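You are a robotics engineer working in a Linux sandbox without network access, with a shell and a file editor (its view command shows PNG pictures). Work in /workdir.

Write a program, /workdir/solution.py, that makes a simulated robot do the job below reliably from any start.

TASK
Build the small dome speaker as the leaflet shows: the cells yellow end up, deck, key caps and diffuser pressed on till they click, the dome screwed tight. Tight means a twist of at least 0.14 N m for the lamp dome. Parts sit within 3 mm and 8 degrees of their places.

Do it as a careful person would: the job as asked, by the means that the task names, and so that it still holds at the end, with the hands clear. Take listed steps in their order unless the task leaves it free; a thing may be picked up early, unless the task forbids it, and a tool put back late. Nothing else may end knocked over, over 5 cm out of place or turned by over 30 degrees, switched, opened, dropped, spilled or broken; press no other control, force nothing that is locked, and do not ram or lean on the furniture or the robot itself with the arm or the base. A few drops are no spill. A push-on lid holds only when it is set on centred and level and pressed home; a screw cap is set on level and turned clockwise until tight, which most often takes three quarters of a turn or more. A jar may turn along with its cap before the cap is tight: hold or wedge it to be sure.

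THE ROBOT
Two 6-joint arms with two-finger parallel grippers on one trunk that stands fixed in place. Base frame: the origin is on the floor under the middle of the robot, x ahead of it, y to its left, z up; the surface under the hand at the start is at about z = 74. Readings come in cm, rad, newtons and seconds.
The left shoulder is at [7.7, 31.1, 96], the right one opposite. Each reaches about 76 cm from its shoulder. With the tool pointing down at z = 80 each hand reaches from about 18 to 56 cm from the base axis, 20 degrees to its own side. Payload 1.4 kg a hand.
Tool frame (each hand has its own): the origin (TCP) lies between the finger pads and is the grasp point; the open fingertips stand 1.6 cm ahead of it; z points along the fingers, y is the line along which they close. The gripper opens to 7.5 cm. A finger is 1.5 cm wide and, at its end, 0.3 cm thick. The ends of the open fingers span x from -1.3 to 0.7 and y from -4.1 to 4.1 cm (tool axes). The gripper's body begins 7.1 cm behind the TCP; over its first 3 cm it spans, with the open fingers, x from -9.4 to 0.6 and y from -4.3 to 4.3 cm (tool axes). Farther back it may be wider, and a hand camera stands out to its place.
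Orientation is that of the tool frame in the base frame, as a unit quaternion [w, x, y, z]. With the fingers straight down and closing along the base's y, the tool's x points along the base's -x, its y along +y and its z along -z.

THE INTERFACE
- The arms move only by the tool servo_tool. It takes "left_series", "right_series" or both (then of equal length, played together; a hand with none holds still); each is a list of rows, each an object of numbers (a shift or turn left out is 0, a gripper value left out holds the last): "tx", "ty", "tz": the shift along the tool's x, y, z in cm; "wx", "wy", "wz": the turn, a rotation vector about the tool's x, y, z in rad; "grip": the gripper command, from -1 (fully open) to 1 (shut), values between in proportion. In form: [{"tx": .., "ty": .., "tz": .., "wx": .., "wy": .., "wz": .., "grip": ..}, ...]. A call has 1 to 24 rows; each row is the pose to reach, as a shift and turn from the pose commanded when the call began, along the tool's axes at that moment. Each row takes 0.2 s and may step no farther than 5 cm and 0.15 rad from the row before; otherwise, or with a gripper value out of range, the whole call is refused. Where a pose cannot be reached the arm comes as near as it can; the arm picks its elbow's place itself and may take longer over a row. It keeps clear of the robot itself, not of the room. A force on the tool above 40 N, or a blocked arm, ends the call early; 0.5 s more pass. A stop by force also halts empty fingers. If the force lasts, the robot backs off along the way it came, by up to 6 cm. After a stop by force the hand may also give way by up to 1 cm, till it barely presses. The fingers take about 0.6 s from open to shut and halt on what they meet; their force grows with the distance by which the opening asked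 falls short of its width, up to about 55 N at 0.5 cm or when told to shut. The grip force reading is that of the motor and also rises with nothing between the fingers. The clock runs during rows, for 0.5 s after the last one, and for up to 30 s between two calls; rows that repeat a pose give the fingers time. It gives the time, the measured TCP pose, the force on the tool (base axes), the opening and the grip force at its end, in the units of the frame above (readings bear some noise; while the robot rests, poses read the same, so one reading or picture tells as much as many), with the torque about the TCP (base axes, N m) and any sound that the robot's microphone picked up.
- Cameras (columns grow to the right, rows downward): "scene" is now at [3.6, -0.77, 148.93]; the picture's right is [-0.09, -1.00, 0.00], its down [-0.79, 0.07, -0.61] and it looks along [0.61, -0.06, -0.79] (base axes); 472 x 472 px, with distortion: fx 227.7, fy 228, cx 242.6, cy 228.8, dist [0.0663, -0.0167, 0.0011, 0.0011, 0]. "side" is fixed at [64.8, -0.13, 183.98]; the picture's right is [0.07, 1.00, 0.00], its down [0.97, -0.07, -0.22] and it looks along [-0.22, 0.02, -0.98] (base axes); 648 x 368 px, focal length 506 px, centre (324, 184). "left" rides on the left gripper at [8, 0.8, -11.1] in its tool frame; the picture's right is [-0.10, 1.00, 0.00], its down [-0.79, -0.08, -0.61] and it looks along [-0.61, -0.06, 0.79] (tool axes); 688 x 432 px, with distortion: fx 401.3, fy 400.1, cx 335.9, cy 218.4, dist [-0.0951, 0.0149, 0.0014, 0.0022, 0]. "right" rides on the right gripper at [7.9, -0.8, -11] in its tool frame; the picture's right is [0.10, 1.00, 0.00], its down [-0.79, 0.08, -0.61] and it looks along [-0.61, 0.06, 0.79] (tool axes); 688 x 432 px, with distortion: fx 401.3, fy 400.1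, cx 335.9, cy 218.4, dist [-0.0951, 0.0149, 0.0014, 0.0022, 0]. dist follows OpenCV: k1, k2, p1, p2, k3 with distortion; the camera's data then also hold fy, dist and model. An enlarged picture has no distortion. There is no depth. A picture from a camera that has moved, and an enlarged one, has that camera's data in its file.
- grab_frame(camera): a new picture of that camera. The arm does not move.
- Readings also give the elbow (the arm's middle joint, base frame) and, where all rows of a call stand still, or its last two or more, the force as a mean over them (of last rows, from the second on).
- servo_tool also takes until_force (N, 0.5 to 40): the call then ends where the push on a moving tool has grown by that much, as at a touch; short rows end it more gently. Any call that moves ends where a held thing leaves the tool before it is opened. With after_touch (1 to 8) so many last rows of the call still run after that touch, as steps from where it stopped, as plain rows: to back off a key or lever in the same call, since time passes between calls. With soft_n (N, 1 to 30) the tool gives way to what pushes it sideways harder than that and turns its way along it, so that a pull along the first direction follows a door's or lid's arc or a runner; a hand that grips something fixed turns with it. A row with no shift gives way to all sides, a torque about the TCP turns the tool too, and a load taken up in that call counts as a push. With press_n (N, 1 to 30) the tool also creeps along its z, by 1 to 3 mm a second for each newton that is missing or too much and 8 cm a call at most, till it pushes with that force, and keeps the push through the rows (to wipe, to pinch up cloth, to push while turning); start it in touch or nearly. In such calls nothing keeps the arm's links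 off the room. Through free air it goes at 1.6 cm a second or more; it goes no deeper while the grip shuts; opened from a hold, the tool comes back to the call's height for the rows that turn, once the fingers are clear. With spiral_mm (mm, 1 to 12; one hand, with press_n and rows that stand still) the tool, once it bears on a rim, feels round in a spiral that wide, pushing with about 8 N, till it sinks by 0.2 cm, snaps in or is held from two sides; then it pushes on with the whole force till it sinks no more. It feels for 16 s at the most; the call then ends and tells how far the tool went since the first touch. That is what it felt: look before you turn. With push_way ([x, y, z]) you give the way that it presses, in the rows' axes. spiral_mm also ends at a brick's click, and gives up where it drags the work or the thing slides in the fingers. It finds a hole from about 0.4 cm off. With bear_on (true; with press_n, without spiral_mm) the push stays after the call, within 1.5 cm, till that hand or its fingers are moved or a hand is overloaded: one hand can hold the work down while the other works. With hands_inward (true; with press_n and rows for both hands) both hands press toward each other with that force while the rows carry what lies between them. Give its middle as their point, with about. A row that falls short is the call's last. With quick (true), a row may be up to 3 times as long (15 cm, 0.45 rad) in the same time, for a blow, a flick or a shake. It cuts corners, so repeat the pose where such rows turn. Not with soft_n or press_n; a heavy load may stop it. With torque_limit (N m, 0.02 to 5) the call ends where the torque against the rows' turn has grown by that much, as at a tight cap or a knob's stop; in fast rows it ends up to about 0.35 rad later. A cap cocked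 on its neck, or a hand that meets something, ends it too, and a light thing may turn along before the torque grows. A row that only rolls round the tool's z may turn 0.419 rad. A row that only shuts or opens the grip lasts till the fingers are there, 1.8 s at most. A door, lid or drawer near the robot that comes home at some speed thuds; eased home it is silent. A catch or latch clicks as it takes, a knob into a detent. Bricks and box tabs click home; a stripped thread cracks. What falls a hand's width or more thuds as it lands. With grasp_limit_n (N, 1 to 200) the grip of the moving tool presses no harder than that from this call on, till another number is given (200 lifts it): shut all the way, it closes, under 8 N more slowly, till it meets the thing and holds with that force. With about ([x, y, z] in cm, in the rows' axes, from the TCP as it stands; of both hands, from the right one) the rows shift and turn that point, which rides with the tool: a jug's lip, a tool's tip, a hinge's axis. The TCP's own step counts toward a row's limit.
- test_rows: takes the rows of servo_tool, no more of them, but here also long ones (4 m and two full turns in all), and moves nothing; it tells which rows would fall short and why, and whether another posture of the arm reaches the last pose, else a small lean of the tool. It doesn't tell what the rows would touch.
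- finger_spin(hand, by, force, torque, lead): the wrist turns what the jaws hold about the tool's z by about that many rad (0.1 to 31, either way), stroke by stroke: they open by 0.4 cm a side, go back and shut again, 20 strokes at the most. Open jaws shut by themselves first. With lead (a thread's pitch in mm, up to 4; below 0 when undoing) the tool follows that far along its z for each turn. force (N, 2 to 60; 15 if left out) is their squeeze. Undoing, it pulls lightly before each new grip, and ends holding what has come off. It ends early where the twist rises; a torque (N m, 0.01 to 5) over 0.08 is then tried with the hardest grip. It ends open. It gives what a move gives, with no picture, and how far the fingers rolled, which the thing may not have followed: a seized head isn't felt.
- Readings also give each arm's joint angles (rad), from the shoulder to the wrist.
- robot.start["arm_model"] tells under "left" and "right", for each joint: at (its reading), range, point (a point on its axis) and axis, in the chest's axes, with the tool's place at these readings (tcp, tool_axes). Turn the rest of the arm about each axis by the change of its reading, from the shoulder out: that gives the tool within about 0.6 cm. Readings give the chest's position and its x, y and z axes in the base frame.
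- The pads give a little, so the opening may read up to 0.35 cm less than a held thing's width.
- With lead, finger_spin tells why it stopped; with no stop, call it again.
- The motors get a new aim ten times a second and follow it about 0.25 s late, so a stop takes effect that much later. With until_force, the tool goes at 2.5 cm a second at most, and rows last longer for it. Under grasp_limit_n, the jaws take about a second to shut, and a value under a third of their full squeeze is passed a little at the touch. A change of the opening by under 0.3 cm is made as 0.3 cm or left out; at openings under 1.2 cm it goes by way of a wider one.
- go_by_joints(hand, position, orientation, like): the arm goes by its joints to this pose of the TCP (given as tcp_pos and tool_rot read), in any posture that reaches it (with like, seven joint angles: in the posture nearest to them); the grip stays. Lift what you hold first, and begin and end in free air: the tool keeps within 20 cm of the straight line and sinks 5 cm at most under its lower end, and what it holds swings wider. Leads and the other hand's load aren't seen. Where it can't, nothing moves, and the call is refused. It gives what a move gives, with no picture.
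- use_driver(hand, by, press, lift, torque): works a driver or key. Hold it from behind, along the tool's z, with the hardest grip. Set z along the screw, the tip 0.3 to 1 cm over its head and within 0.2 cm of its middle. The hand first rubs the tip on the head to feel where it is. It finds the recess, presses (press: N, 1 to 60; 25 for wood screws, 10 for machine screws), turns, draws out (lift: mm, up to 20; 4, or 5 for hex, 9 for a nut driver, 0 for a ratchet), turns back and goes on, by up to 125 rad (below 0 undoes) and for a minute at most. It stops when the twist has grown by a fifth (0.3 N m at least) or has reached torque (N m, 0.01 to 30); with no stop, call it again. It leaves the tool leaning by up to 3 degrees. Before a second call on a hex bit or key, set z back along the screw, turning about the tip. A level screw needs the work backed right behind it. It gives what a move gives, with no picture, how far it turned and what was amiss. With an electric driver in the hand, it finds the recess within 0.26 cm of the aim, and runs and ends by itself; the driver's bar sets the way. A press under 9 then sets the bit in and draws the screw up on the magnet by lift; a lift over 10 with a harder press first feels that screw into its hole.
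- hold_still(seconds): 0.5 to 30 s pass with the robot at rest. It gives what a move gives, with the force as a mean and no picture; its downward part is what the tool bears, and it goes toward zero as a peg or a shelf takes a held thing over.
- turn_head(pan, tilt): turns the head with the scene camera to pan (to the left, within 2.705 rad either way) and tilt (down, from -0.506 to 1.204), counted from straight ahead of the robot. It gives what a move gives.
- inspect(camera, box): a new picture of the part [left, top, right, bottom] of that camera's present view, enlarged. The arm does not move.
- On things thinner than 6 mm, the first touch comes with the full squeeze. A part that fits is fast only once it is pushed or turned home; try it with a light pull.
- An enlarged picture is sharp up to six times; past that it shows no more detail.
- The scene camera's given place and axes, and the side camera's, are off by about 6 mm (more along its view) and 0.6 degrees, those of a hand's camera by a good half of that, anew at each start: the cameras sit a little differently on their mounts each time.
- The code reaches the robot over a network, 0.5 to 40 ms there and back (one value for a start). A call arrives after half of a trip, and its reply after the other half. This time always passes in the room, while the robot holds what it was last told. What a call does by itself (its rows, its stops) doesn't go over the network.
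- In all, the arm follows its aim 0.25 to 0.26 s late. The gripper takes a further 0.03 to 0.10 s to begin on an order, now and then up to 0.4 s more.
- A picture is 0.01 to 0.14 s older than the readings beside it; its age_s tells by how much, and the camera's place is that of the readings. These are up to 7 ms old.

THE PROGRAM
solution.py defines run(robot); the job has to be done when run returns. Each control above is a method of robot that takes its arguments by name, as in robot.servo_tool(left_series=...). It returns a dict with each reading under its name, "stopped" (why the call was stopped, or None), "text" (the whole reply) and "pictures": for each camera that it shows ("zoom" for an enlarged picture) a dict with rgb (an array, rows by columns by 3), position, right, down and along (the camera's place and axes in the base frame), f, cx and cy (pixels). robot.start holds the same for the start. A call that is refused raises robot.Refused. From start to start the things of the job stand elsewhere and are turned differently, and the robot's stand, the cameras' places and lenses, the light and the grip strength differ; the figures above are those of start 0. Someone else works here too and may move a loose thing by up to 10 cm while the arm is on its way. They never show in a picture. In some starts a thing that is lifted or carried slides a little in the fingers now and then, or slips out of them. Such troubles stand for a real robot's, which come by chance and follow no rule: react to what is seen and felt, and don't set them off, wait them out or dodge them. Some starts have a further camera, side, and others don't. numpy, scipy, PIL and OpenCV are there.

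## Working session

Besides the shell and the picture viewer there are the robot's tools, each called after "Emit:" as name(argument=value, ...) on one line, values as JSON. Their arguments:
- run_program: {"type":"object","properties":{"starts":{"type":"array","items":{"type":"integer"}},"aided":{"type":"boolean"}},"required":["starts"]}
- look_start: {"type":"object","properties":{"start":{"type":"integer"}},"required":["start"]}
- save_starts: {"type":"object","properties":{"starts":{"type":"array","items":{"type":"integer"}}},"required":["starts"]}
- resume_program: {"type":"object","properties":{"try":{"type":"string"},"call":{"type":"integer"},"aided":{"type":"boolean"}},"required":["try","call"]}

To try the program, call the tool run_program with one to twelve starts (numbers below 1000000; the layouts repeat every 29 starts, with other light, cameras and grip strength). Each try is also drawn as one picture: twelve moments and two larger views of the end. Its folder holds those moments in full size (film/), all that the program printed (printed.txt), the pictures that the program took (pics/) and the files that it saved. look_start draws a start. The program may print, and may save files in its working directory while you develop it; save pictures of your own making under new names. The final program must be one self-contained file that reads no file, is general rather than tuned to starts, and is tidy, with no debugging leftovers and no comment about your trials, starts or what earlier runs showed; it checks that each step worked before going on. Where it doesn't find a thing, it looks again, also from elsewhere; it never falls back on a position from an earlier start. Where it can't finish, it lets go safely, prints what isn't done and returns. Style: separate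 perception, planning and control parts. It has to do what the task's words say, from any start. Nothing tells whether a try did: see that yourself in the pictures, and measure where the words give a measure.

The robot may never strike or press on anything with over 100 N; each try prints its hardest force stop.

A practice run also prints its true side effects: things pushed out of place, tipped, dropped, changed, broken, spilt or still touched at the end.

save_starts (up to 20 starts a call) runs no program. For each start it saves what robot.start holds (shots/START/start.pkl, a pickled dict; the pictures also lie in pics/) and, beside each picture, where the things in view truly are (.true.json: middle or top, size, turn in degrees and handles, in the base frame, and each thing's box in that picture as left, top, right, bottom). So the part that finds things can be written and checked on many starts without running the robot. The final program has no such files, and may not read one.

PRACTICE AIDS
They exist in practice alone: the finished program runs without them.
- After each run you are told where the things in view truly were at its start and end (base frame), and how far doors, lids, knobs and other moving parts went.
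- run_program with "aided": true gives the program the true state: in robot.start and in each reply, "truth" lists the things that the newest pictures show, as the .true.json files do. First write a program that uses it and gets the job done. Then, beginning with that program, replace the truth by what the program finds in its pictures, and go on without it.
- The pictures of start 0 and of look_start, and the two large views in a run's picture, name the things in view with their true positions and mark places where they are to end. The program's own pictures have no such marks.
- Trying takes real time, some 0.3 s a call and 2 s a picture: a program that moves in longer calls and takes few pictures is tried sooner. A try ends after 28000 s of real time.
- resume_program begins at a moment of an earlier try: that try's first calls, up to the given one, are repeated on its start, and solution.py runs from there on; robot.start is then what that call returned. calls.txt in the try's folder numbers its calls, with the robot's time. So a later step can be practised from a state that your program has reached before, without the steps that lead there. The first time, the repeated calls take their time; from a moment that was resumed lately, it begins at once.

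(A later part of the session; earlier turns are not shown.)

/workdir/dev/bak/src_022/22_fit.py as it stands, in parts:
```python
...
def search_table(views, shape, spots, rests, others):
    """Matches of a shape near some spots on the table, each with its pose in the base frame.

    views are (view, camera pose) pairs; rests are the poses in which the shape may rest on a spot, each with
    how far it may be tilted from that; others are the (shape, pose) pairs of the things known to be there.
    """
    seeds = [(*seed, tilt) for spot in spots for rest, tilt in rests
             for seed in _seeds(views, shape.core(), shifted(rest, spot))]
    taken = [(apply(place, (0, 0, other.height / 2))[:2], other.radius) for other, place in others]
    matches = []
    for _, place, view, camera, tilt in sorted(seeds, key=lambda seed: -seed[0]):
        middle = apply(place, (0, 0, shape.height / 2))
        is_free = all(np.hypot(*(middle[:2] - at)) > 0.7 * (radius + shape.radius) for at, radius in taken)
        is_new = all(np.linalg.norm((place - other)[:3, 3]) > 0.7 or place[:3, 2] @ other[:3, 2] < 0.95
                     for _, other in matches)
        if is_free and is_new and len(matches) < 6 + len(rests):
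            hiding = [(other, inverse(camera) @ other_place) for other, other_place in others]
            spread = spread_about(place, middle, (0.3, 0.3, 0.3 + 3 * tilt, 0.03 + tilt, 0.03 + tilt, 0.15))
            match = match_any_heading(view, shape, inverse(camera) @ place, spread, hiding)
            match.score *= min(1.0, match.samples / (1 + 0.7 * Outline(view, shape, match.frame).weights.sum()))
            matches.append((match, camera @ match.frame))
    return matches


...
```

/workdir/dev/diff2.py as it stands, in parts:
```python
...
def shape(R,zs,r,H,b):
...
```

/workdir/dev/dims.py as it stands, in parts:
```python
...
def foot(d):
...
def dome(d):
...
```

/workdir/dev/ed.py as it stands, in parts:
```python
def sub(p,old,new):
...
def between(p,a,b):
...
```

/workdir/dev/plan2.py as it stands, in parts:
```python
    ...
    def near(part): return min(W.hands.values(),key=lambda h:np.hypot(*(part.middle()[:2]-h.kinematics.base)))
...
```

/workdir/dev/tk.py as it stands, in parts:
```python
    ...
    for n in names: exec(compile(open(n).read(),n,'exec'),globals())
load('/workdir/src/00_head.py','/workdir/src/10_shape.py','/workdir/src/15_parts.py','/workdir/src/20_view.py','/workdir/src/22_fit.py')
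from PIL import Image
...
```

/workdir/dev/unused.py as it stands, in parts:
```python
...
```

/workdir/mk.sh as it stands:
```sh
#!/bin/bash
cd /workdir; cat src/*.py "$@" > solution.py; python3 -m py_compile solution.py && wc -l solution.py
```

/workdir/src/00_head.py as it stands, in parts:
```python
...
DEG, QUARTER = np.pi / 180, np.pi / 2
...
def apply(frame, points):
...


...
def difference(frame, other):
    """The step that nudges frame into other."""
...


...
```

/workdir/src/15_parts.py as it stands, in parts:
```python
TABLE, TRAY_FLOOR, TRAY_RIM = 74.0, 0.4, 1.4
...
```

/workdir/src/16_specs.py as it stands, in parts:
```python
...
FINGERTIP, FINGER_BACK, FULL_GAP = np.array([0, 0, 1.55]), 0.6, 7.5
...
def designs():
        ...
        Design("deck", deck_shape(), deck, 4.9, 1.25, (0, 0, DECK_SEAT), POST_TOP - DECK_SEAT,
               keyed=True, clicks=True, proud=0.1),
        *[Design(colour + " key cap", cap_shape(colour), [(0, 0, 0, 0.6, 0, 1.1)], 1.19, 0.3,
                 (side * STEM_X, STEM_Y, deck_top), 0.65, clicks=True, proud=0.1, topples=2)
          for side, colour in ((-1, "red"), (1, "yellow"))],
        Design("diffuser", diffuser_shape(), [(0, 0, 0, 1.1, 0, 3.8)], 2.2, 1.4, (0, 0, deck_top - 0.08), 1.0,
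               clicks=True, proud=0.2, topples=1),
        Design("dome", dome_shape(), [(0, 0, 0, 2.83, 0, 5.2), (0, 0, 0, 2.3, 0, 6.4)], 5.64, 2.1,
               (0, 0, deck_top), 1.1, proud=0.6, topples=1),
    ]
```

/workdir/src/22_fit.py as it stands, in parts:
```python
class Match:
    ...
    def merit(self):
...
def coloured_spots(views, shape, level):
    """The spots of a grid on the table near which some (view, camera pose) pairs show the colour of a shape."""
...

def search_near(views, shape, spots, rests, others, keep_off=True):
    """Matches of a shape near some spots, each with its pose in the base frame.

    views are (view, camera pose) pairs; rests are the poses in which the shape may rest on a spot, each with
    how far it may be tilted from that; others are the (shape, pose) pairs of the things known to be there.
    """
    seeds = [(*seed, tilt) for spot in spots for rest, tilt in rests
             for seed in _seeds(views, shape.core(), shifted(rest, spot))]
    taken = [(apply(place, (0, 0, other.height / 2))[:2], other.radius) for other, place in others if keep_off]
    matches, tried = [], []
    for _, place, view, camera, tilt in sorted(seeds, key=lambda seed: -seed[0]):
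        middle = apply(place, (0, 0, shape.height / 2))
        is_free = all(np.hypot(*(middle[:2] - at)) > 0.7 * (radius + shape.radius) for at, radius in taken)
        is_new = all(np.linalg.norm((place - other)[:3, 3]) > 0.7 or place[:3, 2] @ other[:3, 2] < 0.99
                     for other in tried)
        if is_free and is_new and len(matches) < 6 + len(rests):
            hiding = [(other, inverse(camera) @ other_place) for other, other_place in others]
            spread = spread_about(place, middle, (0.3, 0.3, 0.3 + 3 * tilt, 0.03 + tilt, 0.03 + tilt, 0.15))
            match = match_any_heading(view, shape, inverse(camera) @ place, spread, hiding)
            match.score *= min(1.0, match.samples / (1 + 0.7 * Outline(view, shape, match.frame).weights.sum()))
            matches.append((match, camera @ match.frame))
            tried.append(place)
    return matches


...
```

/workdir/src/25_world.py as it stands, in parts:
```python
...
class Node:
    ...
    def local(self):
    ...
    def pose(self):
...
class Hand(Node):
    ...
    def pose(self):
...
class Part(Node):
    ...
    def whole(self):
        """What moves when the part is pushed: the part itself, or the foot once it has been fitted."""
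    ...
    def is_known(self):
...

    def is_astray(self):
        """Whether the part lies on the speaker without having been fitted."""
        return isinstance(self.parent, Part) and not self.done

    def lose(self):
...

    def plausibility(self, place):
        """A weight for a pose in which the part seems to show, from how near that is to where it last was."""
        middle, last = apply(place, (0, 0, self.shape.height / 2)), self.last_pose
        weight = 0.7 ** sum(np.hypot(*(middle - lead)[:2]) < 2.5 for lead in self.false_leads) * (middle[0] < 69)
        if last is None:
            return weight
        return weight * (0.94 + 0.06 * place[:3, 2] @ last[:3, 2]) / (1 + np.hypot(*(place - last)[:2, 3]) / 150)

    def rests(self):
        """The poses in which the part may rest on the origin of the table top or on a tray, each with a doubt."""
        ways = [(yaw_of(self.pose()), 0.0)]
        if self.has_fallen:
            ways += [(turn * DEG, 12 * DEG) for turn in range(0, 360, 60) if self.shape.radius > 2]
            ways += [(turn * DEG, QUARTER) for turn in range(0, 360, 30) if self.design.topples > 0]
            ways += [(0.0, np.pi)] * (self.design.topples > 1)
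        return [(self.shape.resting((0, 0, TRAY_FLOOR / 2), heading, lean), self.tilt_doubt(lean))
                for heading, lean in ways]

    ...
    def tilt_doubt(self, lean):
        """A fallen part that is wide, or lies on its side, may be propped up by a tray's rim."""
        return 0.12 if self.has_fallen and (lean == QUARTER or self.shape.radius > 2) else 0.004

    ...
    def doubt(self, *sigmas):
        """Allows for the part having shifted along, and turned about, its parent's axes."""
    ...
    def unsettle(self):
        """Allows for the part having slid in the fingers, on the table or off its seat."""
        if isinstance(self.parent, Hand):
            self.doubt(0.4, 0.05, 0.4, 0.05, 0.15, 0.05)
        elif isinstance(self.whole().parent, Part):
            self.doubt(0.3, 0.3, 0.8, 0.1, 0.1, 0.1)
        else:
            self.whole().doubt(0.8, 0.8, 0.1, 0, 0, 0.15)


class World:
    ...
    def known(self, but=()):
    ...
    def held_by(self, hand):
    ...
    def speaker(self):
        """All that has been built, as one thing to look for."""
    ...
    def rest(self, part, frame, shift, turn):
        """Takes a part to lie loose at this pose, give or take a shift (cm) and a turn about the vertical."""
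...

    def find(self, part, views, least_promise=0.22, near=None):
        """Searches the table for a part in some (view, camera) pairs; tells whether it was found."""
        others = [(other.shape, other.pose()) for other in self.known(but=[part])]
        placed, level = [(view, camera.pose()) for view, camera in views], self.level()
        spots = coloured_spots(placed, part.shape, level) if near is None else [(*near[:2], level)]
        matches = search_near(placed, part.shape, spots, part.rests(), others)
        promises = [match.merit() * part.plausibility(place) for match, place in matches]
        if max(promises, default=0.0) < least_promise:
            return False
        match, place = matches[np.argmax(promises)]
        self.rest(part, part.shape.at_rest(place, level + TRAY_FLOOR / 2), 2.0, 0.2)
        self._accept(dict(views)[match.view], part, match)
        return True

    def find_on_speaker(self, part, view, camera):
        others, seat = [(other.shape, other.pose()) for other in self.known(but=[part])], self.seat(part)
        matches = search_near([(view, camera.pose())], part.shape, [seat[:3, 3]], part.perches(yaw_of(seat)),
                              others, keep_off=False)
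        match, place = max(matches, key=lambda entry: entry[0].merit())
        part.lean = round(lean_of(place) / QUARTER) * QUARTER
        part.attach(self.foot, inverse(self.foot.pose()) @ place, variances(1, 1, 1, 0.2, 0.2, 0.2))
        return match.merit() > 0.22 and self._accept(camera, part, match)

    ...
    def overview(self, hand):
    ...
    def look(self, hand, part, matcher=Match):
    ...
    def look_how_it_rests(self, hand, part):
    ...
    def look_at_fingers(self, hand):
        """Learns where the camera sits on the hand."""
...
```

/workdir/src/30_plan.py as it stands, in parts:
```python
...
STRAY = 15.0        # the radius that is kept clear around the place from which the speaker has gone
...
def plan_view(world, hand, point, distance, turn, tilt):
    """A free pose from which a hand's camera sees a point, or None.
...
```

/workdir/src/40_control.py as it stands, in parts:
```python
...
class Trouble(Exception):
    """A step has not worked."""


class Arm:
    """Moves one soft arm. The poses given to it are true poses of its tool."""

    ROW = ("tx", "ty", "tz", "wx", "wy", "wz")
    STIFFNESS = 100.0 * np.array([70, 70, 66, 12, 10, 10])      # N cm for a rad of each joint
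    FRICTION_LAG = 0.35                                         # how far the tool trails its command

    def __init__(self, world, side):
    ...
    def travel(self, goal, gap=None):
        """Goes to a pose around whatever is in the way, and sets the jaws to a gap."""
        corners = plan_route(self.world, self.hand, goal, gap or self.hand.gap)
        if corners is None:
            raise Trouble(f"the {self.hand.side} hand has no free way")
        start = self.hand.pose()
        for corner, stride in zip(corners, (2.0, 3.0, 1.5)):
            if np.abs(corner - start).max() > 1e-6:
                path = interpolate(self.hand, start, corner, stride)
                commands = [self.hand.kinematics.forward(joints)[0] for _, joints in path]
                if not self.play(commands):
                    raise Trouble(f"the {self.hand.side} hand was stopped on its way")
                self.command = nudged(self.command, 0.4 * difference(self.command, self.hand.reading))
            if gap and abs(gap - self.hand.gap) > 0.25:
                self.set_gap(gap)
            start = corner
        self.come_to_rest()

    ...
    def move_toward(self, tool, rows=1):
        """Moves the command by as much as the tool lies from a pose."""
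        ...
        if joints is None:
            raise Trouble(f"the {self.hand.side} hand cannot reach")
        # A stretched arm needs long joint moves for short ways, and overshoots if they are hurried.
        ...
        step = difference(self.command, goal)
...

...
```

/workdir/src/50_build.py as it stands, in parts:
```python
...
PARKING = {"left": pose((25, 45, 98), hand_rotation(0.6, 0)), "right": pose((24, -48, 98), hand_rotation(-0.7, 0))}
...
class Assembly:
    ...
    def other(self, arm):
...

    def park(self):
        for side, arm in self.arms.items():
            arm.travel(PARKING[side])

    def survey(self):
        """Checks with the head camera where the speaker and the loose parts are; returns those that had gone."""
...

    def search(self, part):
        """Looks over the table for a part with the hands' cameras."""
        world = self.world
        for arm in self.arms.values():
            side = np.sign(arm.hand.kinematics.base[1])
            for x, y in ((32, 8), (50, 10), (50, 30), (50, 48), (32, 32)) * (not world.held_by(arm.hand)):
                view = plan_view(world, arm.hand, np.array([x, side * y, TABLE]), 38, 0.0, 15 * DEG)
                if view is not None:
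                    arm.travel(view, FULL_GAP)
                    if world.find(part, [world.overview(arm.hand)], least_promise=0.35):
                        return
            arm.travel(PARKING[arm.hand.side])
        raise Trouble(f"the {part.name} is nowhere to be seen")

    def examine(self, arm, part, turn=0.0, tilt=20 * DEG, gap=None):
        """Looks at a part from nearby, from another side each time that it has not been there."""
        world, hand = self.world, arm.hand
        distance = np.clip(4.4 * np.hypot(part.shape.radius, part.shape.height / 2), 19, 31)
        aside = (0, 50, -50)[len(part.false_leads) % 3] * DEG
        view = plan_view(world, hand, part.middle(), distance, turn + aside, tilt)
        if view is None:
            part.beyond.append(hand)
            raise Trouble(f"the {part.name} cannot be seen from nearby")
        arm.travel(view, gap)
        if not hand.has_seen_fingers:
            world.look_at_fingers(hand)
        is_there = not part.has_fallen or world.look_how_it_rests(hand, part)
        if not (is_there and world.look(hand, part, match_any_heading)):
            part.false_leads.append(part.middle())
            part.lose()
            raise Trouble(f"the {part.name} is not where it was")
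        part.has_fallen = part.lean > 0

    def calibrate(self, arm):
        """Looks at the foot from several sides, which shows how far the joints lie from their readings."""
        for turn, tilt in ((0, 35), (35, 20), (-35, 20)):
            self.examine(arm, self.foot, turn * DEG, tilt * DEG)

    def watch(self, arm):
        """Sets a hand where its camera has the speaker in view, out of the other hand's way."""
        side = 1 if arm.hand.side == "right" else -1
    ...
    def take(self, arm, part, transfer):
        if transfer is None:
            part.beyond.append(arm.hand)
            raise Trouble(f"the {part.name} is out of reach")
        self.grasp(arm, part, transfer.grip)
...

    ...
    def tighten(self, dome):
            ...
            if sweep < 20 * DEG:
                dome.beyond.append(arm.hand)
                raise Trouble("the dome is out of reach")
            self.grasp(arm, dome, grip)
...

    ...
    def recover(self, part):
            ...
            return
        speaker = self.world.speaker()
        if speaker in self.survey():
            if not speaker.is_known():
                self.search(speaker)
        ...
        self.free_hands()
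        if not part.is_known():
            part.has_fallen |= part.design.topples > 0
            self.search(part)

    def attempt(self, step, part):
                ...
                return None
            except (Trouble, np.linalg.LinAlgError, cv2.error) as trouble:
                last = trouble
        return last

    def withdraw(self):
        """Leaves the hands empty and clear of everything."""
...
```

```bash
cd /workdir; cp -r src dev/bak/src_029; cat dev/ed.py; cat > /tmp/e1.py <<'E'
exec(open('dev/ed.py').read())
# --- out of reach
sub('src/40_control.py','''    """A step has not worked."""
''','''    """A step has not worked."""


class OutOfReach(Trouble):
    """A hand cannot get to where a step needs it."""

    def __init__(self, hand, purpose):
        super().__init__(f"the {hand.side} hand cannot {purpose}")
        self.hand = hand
''')
sub('src/40_control.py','''raise Trouble(f"the {self.hand.side} hand has no free way")''','''raise OutOfReach(self.hand, "find a free way")''')
sub('src/40_control.py','''raise Trouble(f"the {self.hand.side} hand cannot reach")''','''raise OutOfReach(self.hand, "go any farther")''')
sub('src/50_build.py','''            part.beyond.append(arm.hand)
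            raise Trouble(f"the {part.name} is out of reach")''','''            raise OutOfReach(arm.hand, f"take the {part.name}")''')
sub('src/50_build.py','''            part.beyond.append(arm.hand)
            raise Trouble(f"the {part.name} has to be gripped anew")''','''            raise OutOfReach(arm.hand, f"bring the {part.name} to its seat in one grip")''')
sub('src/50_build.py','''                dome.beyond.append(arm.hand)
                raise Trouble("the dome is out of reach")''','''                raise OutOfReach(arm.hand, "turn the dome")''')
sub('src/50_build.py','''            except (Trouble, np.linalg.LinAlgError, cv2.error) as trouble:
                last = trouble
''','''            except (Trouble, np.linalg.LinAlgError, cv2.error) as trouble:
                last = trouble
            if isinstance(last, OutOfReach):
                part.beyond.append(last.hand)
''')
E
python3 /tmp/e1.py; grep -n "def examine" -A22 src/50_build.py | head -5
```

```text
def sub(p,old,new):
    s=open(p).read()
    if s.count(old)!=1: print('!! FAILED',p,s.count(old),repr(old[:90])); return
    open(p,'w').write(s.replace(old,new))
def between(p,a,b):
    s=open(p).read(); i=s.index(a); return s[i:s.index(b,i)]
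70:    def examine(self, arm, part, turn=0.0, tilt=20 * DEG, gap=None):
71-        """Looks at a part from nearby, from another side each time that it has not been there."""
72-        world, hand = self.world, arm.hand
73-        distance = np.clip(4.4 * np.hypot(part.shape.radius, part.shape.height / 2), 19, 31)
74-        aside = (0, 50, -50)[len(part.false_leads) % 3] * DEG
```

```bash
cd /workdir; cat > /tmp/e2.py <<'E'
exec(open('dev/ed.py').read())
B='src/50_build.py'; W='src/25_world.py'; F='src/22_fit.py'
sub(B,between(B,'    def search(self, part):','    def calibrate'),'''    def search(self, part):
        """Looks over the table for a part with the hands' cameras, first where it last was."""
        world = self.world
        spots = [(x, side * y) for side in (1, -1) for x, y in ((32, 8), (50, 10), (50, 30), (50, 48), (32, 32))]
        if part.last_pose is not None:
            last = part.last_pose[:2, 3]
            spots = sorted([last] + spots, key=lambda spot: np.hypot(*(spot - last)))
        for x, y in spots:
            arm = self.arms["left" if y > 0 else "right"]
            if not world.held_by(arm.hand):
                self.park(but=arm)
                view = plan_view(world, arm.hand, np.array([x, y, TABLE]), 38, 0.0, 15 * DEG)
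                if view is not None:
                    arm.travel(view, FULL_GAP)
                    if world.find(part, [world.overview(arm.hand)], least_merit=0.35):
                        return
        raise Trouble(f"the {part.name} is nowhere to be seen")

    def aim_camera(self, arm, part, turn, tilt, gap):
        distance = np.clip(4.4 * np.hypot(part.shape.radius, part.shape.height / 2), 19, 31)
        view = plan_view(self.world, arm.hand, part.middle(), distance, turn, tilt)
        if view is None:
            raise OutOfReach(arm.hand, f"see the {part.name} from nearby")
        arm.travel(view, gap)
        if not arm.hand.has_seen_fingers:
            self.world.look_at_fingers(arm.hand)

    def examine(self, arm, part, turn=0.0, tilt=20 * DEG, gap=None):
        """Looks at a part from nearby: from two sides if it has fallen, from others if it has not been there."""
        lead, is_there = part.middle(), True
        turn += (0, 50, -50)[len(part.false_leads) % 3] * DEG
        if part.has_fallen:
            self.aim_camera(arm, part, turn + (-50 if turn > 0 else 50) * DEG, tilt, gap)
            is_there = self.world.look_how_it_rests(arm.hand, part)
        if is_there:
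            self.aim_camera(arm, part, turn, tilt, gap)
        if not (is_there and self.world.look(arm.hand, part, match_any_heading)):
            part.false_leads.append(lead)
            part.lose()
            raise Trouble(f"the {part.name} is not where it was")
        part.has_fallen = part.lean > 0

''')
sub(B,'''    def park(self):
        for side, arm in self.arms.items():
            arm.travel(PARKING[side])
''','''    def park(self, but=None):
        for side, arm in self.arms.items():
            if arm is not but and np.linalg.norm(difference(arm.hand.pose(), PARKING[side])) > 2:
                arm.travel(PARKING[side])
''')
sub(B,'''        if not part.is_known():
            part.has_fallen |= part.design.topples > 0
''','''        if part.has_fallen and len(part.false_leads) % 2:     # the head camera has misled: look from elsewhere
            part.lose()
        if not part.is_known():
            part.has_fallen |= part.design.topples > 0
''')
sub(W,between(W,'    def plausibility','    def rests'),'''    def trust(self, place):
        """A weight for a pose in which the part seems to show: less where it has been sought in vain."""
        middle = apply(place, (0, 0, self.shape.height / 2))
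        return 0.7 ** sum(np.hypot(*(middle - lead)[:2]) < 2.5 for lead in self.false_leads) * (middle[0] < 69)

    def nearness(self, place):
        """A weight for a pose, from how near that is to the one in which the part last was."""
        last = place if self.last_pose is None else self.last_pose
        return (0.94 + 0.06 * place[:3, 2] @ last[:3, 2]) / (1 + (np.hypot(*(place - last)[:2, 3]) / 35) ** 2)

''')
sub(W,between(W,'    def find(self','        self.rest(part, part.shape.at_rest'),'''    def find(self, part, views, least_merit=0.22, near=None):
        """Searches the table for a part in some (view, camera) pairs; tells whether it was found."""
        others = [(other.shape, other.pose()) for other in self.known(but=[part])]
        placed, level = [(view, camera.pose()) for view, camera in views], self.level()
        spots = coloured_spots(placed, part.shape, level) if near is None else [(*near[:2], level)]
        keep_off = 0.25 if part.has_fallen and part.is_wide() else 0.7
        finds = [(match.merit() * part.trust(place), match, place)
                 for match, place in search_near(placed, part.shape, spots, part.rests(), others, keep_off)]
        finds = [each for each in finds if each[0] >= least_merit]
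        if not finds:
            return False
        _, match, place = max(finds, key=lambda each: each[0] * part.nearness(each[2]))
''')
sub(W,'others, keep_off=False)','others, keep_off=0.0)')
sub(W,'for turn in range(0, 360, 60) if self.shape.radius > 2]','for turn in range(0, 360, 60) if self.is_wide()]')
sub(W,'(lean == QUARTER or self.shape.radius > 2)','(lean == QUARTER or self.is_wide())')
sub(W,'''    def is_astray(self):''','''    def is_wide(self):
        """Whether the part may come to lie aslant on a tray's rim or on another part."""
        return self.shape.radius > 2

    def is_astray(self):''')
sub(W,'''            self.whole().doubt(0.8, 0.8, 0.1, 0, 0, 0.15)''','''            tilt = self.tilt_doubt(self.lean)
            self.whole().doubt(0.8, 0.8, 0.08 + 5 * tilt, tilt / 2, tilt / 2, 0.15)''')
sub(F,'def search_near(views, shape, spots, rests, others, keep_off=True):','def search_near(views, shape, spots, rests, others, keep_off):')
sub(F,'''of the things known to be there.
''','''of the things known to be there.
    The shape's middle keeps from theirs by the share keep_off of both radii.
''')
sub(F,' for other, place in others if keep_off]',' for other, place in others]')
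sub(F,'> 0.7 * (radius + shape.radius)','>= keep_off * (radius + shape.radius)')
sub('src/16_specs.py','1.1, proud=0.6, topples=1)','1.1, proud=0.6, topples=2)')
E
python3 /tmp/e2.py; awk 'length>120' src/*.py; cat dev/smoke.py | head -80; grep -n "plausibility\|least_promise\|keep_off" dev/*.py
```

```text
            things.append((world.table.pose() @ world.foot.local(), [(0, 0, 0, STRAY, 0, world.speaker().shape.height)]))
"""Runs the whole logic on a stand-in robot without pictures, to catch plain errors."""
exec(open('/workdir/dev/tk2.py').read())
import random
seed=int(sys.argv[1]); rnd=random.Random(seed); P=float(sys.argv[2]) if len(sys.argv)>2 else 0.0
W0=fake_world(seed%20); st=W0.robot.start
class R:
    class Refused(Exception): pass
    start=st
    def __init__(s):
        s.r=dict(st); s.cmd={k:h.reading for k,h in W0.hands.items()}; s.n=0; s.tq=0
    def servo_tool(s,left_series=None,right_series=None,**k):
        side='left' if left_series else 'right'; rows=left_series or right_series; s.n+=1
        row=rows[-1]; c=s.cmd[side]=nudged(s.cmd[side],np.array([row[x] for x in Arm.ROW]))
        h=A.world.hands[side]; j=h.kinematics.solve(c,h.joints); j=h.joints if j is None else j
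        q=Rotation.from_matrix(c[:3,:3]).as_quat(); r=s.r
        r[side+'_tcp_pos']=c[:3,3].tolist(); r[side+'_tool_rot']=[q[3],*q[:3]]; r[side+'_joint angles']=[j[0],j[1],0,*j[2:]]
        if 'grip' in row:
            if row['grip']==1.0: r[side+'_finger_gap']=CUR[0][0].width(CUR[0][1])-0.1; r[side+'_gripper_force']=50
            else: r[side+'_finger_gap']=(1-row['grip'])*3.75; r[side+'_gripper_force']=0
        r[side+'_torque']=[0,0,0.4*(rnd.random()<0.6)]
        return r|{'text':'snap' if rnd.random()<0.3 else '','stopped':None}
CUR=[None]
_g=Assembly.grasp
def g(s,arm,part,grip): CUR[0]=part,grip; _g(s,arm,part,grip)
Assembly.grasp=g
World.picture=lambda s,*a: None
World.head_views=lambda s: None
World.is_still_there=lambda s,p,v: rnd.random()>P
def sight(s,camera,view,part,matcher=Match,wide=True):
    s._scenery(camera,part); return -1 if getattr(s,'blind',0)>0 else 30
def pic(s,*a): s.blind=3 if rnd.random()<P/2 else getattr(s,'blind',0)-1
World.picture=pic
World.sight=sight
World.sight_fingers=lambda *a: True
World.look_at_fingers=lambda *a: None
World.overview=lambda *a: None
FALL=len(sys.argv)>3
def find(s,part,views,least_promise=0.22,near=None):
    if rnd.random()<2*P: return False
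    w=part.whole()
    if w.frame[:3,3].any(): f=s.table.pose()@w.local() if abs(w.frame[2,3])<1 and w.frame[0,3]>10 else None
    else: f=None
    if f is None:
        o=W0.parts[s.parts.index(w)]
        f=o.pose() if o.is_known() else upright(45,-20,74.4)
    if FALL and w.has_fallen and w.design.topples and not w.done and not getattr(w,'fell',0):
        w.fell=1; f=w.shape.resting((*W0.parts[s.parts.index(w)].middle()[:2],74.4),rnd.random()*6,rnd.choice(range(1,w.design.topples+1))*QUARTER); print('fell',w.name,lean_of(f))
    s.rest(w,f,0.1,0.01); return True
World.find=find
World.find_on_speaker=lambda s,part,v,c: rnd.random()>0.5
_l=Arm.lower
Arm.lower=lambda s,goal,point,height,**k: _l(s,goal,point,max(height,0),**k)
_t=Trouble.__init__
def ti(s,*a): _t(s,*a); print('  T',robot.n,*a)
Trouble.__init__=ti
_tk=Assembly.take
def tk(s,arm,part,tr):
    _tk(s,arm,part,tr)
    if FALL and part.design.topples and not getattr(part,'dropped',0):
        part.dropped=1; arm.set_gap(0.05); s.check_hold(arm.hand,part)
Assembly.take=tk
_ins=Assembly.insert
def ins(s,arm,part,planned):
    if FALL and not getattr(part,'over',0):
        part.over=1; arm.travel(shifted(planned,(0,0,s.world.headroom(part)+1.8))); arm.set_gap(0.05); s.check_hold(arm.hand,part)
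    _ins(s,arm,part,planned)
Assembly.insert=ins
robot=R(); t0=time.time(); A=Assembly(robot); A.build(); print(robot.n,'%.0fs'%(time.time()-t0))
dev/smoke.py:38:def find(s,part,views,least_promise=0.22,near=None):
```

```bash
cd /workdir; cat > /tmp/e3.py <<'E'
exec(open('dev/ed.py').read())
B='src/50_build.py'
sub(B,'''if arm is not but and np.linalg.norm(difference(arm.hand.pose(), PARKING[side])) > 2:''','if arm is not but:')
sub(B,'''        raise Trouble(f"the {part.name} is nowhere to be seen")
''','''        if not part.is_known():
            raise Trouble(f"the {part.name} is nowhere to be seen")
''')
sub(B,'''        speaker = self.world.speaker()
        if speaker in self.survey():
''','''        speaker, gone = self.world.speaker(), self.survey()
        if speaker in gone:
''')
sub(B,'''        if part.has_fallen and len(part.false_leads) % 2:     # the head camera has misled: look from elsewhere
            part.lose()
        if not part.is_known():
''','''        # Where the head camera has misled about a fallen part, it takes turns with the hands' cameras.
        if not part.is_known() or part in gone and part.has_fallen and len(part.false_leads) % 2:
''')
sub('src/30_plan.py','''            things.append((world.table.pose() @ world.foot.local(), [(0, 0, 0, STRAY, 0, world.speaker().shape.height)]))
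''','''            last = world.table.pose() @ world.foot.local()
            things.append((last, [(0, 0, 0, STRAY, 0, world.speaker().shape.height)]))
''')
sub('dev/smoke.py','least_promise','least_merit')
E
python3 /tmp/e3.py; awk 'length>120' src/*.py; ./mk.sh; python3 dev/unused.py; (python3 dev/smoke.py 3 0 | tail -3) & (python3 dev/smoke.py 3 0 fall | tail -50); wait
```

```text
2255 solution.py
def run
def __getitem__
The speaker is built.
561 32s
  T 68 the cell slipped out of the fingers
fell cell 3.141592653589793
  T 101 the cell slipped out of the fingers
  T 126 the cell slipped out of the fingers
fell cell 3.141592653589793
  T 159 the cell slipped out of the fingers
  T 195 the board slipped out of the fingers
  T 201 the board is not where it was
  T 271 the spacer slipped out of the fingers
fell spacer 1.5707963267948966
  T 304 the spacer slipped out of the fingers
  T 331 the spacer slipped out of the fingers
fell spacer 1.5707963267948966
  T 364 the spacer slipped out of the fingers
  T 372 the spacer is not where it was
  T 448 the driver slipped out of the fingers
  T 453 the driver is not where it was
  T 532 the grille slipped out of the fingers
  T 541 the grille is not where it was
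  T 623 the deck slipped out of the fingers
  T 683 the red key cap slipped out of the fingers
fell red key cap 1.5707963267948966
  T 781 the red key cap slipped out of the fingers
  T 841 the yellow key cap slipped out of the fingers
fell yellow key cap 3.141592653589793
  T 876 the yellow key cap slipped out of the fingers
  T 883 the yellow key cap is not where it was
  T 954 the diffuser slipped out of the fingers
fell diffuser 1.5707963267948966
  T 988 the diffuser slipped out of the fingers
  T 997 the diffuser is not where it was
  T 1069 the dome slipped out of the fingers
fell dome 3.141592653589793
  T 1105 the dome slipped out of the fingers
  T 1115 the dome is not where it was
The speaker is built.
1221 85s
```

```bash
cd /workdir; sed -i "s/^DROP=.*/DROP={'foot':0.15,'cell':0.3,'board':0.1,'spacer':0.15,'driver':0.15,'grille':1,'deck':0.15,'red key cap':0.15,'yellow key cap':0.3,'diffuser':1,'dome':1}/; s/^ATTEMPTS=.*/ATTEMPTS=8/" dev/slips.py; ./mk.sh dev/tail.py dev/slips.py
```

```text
2414 solution.py
```

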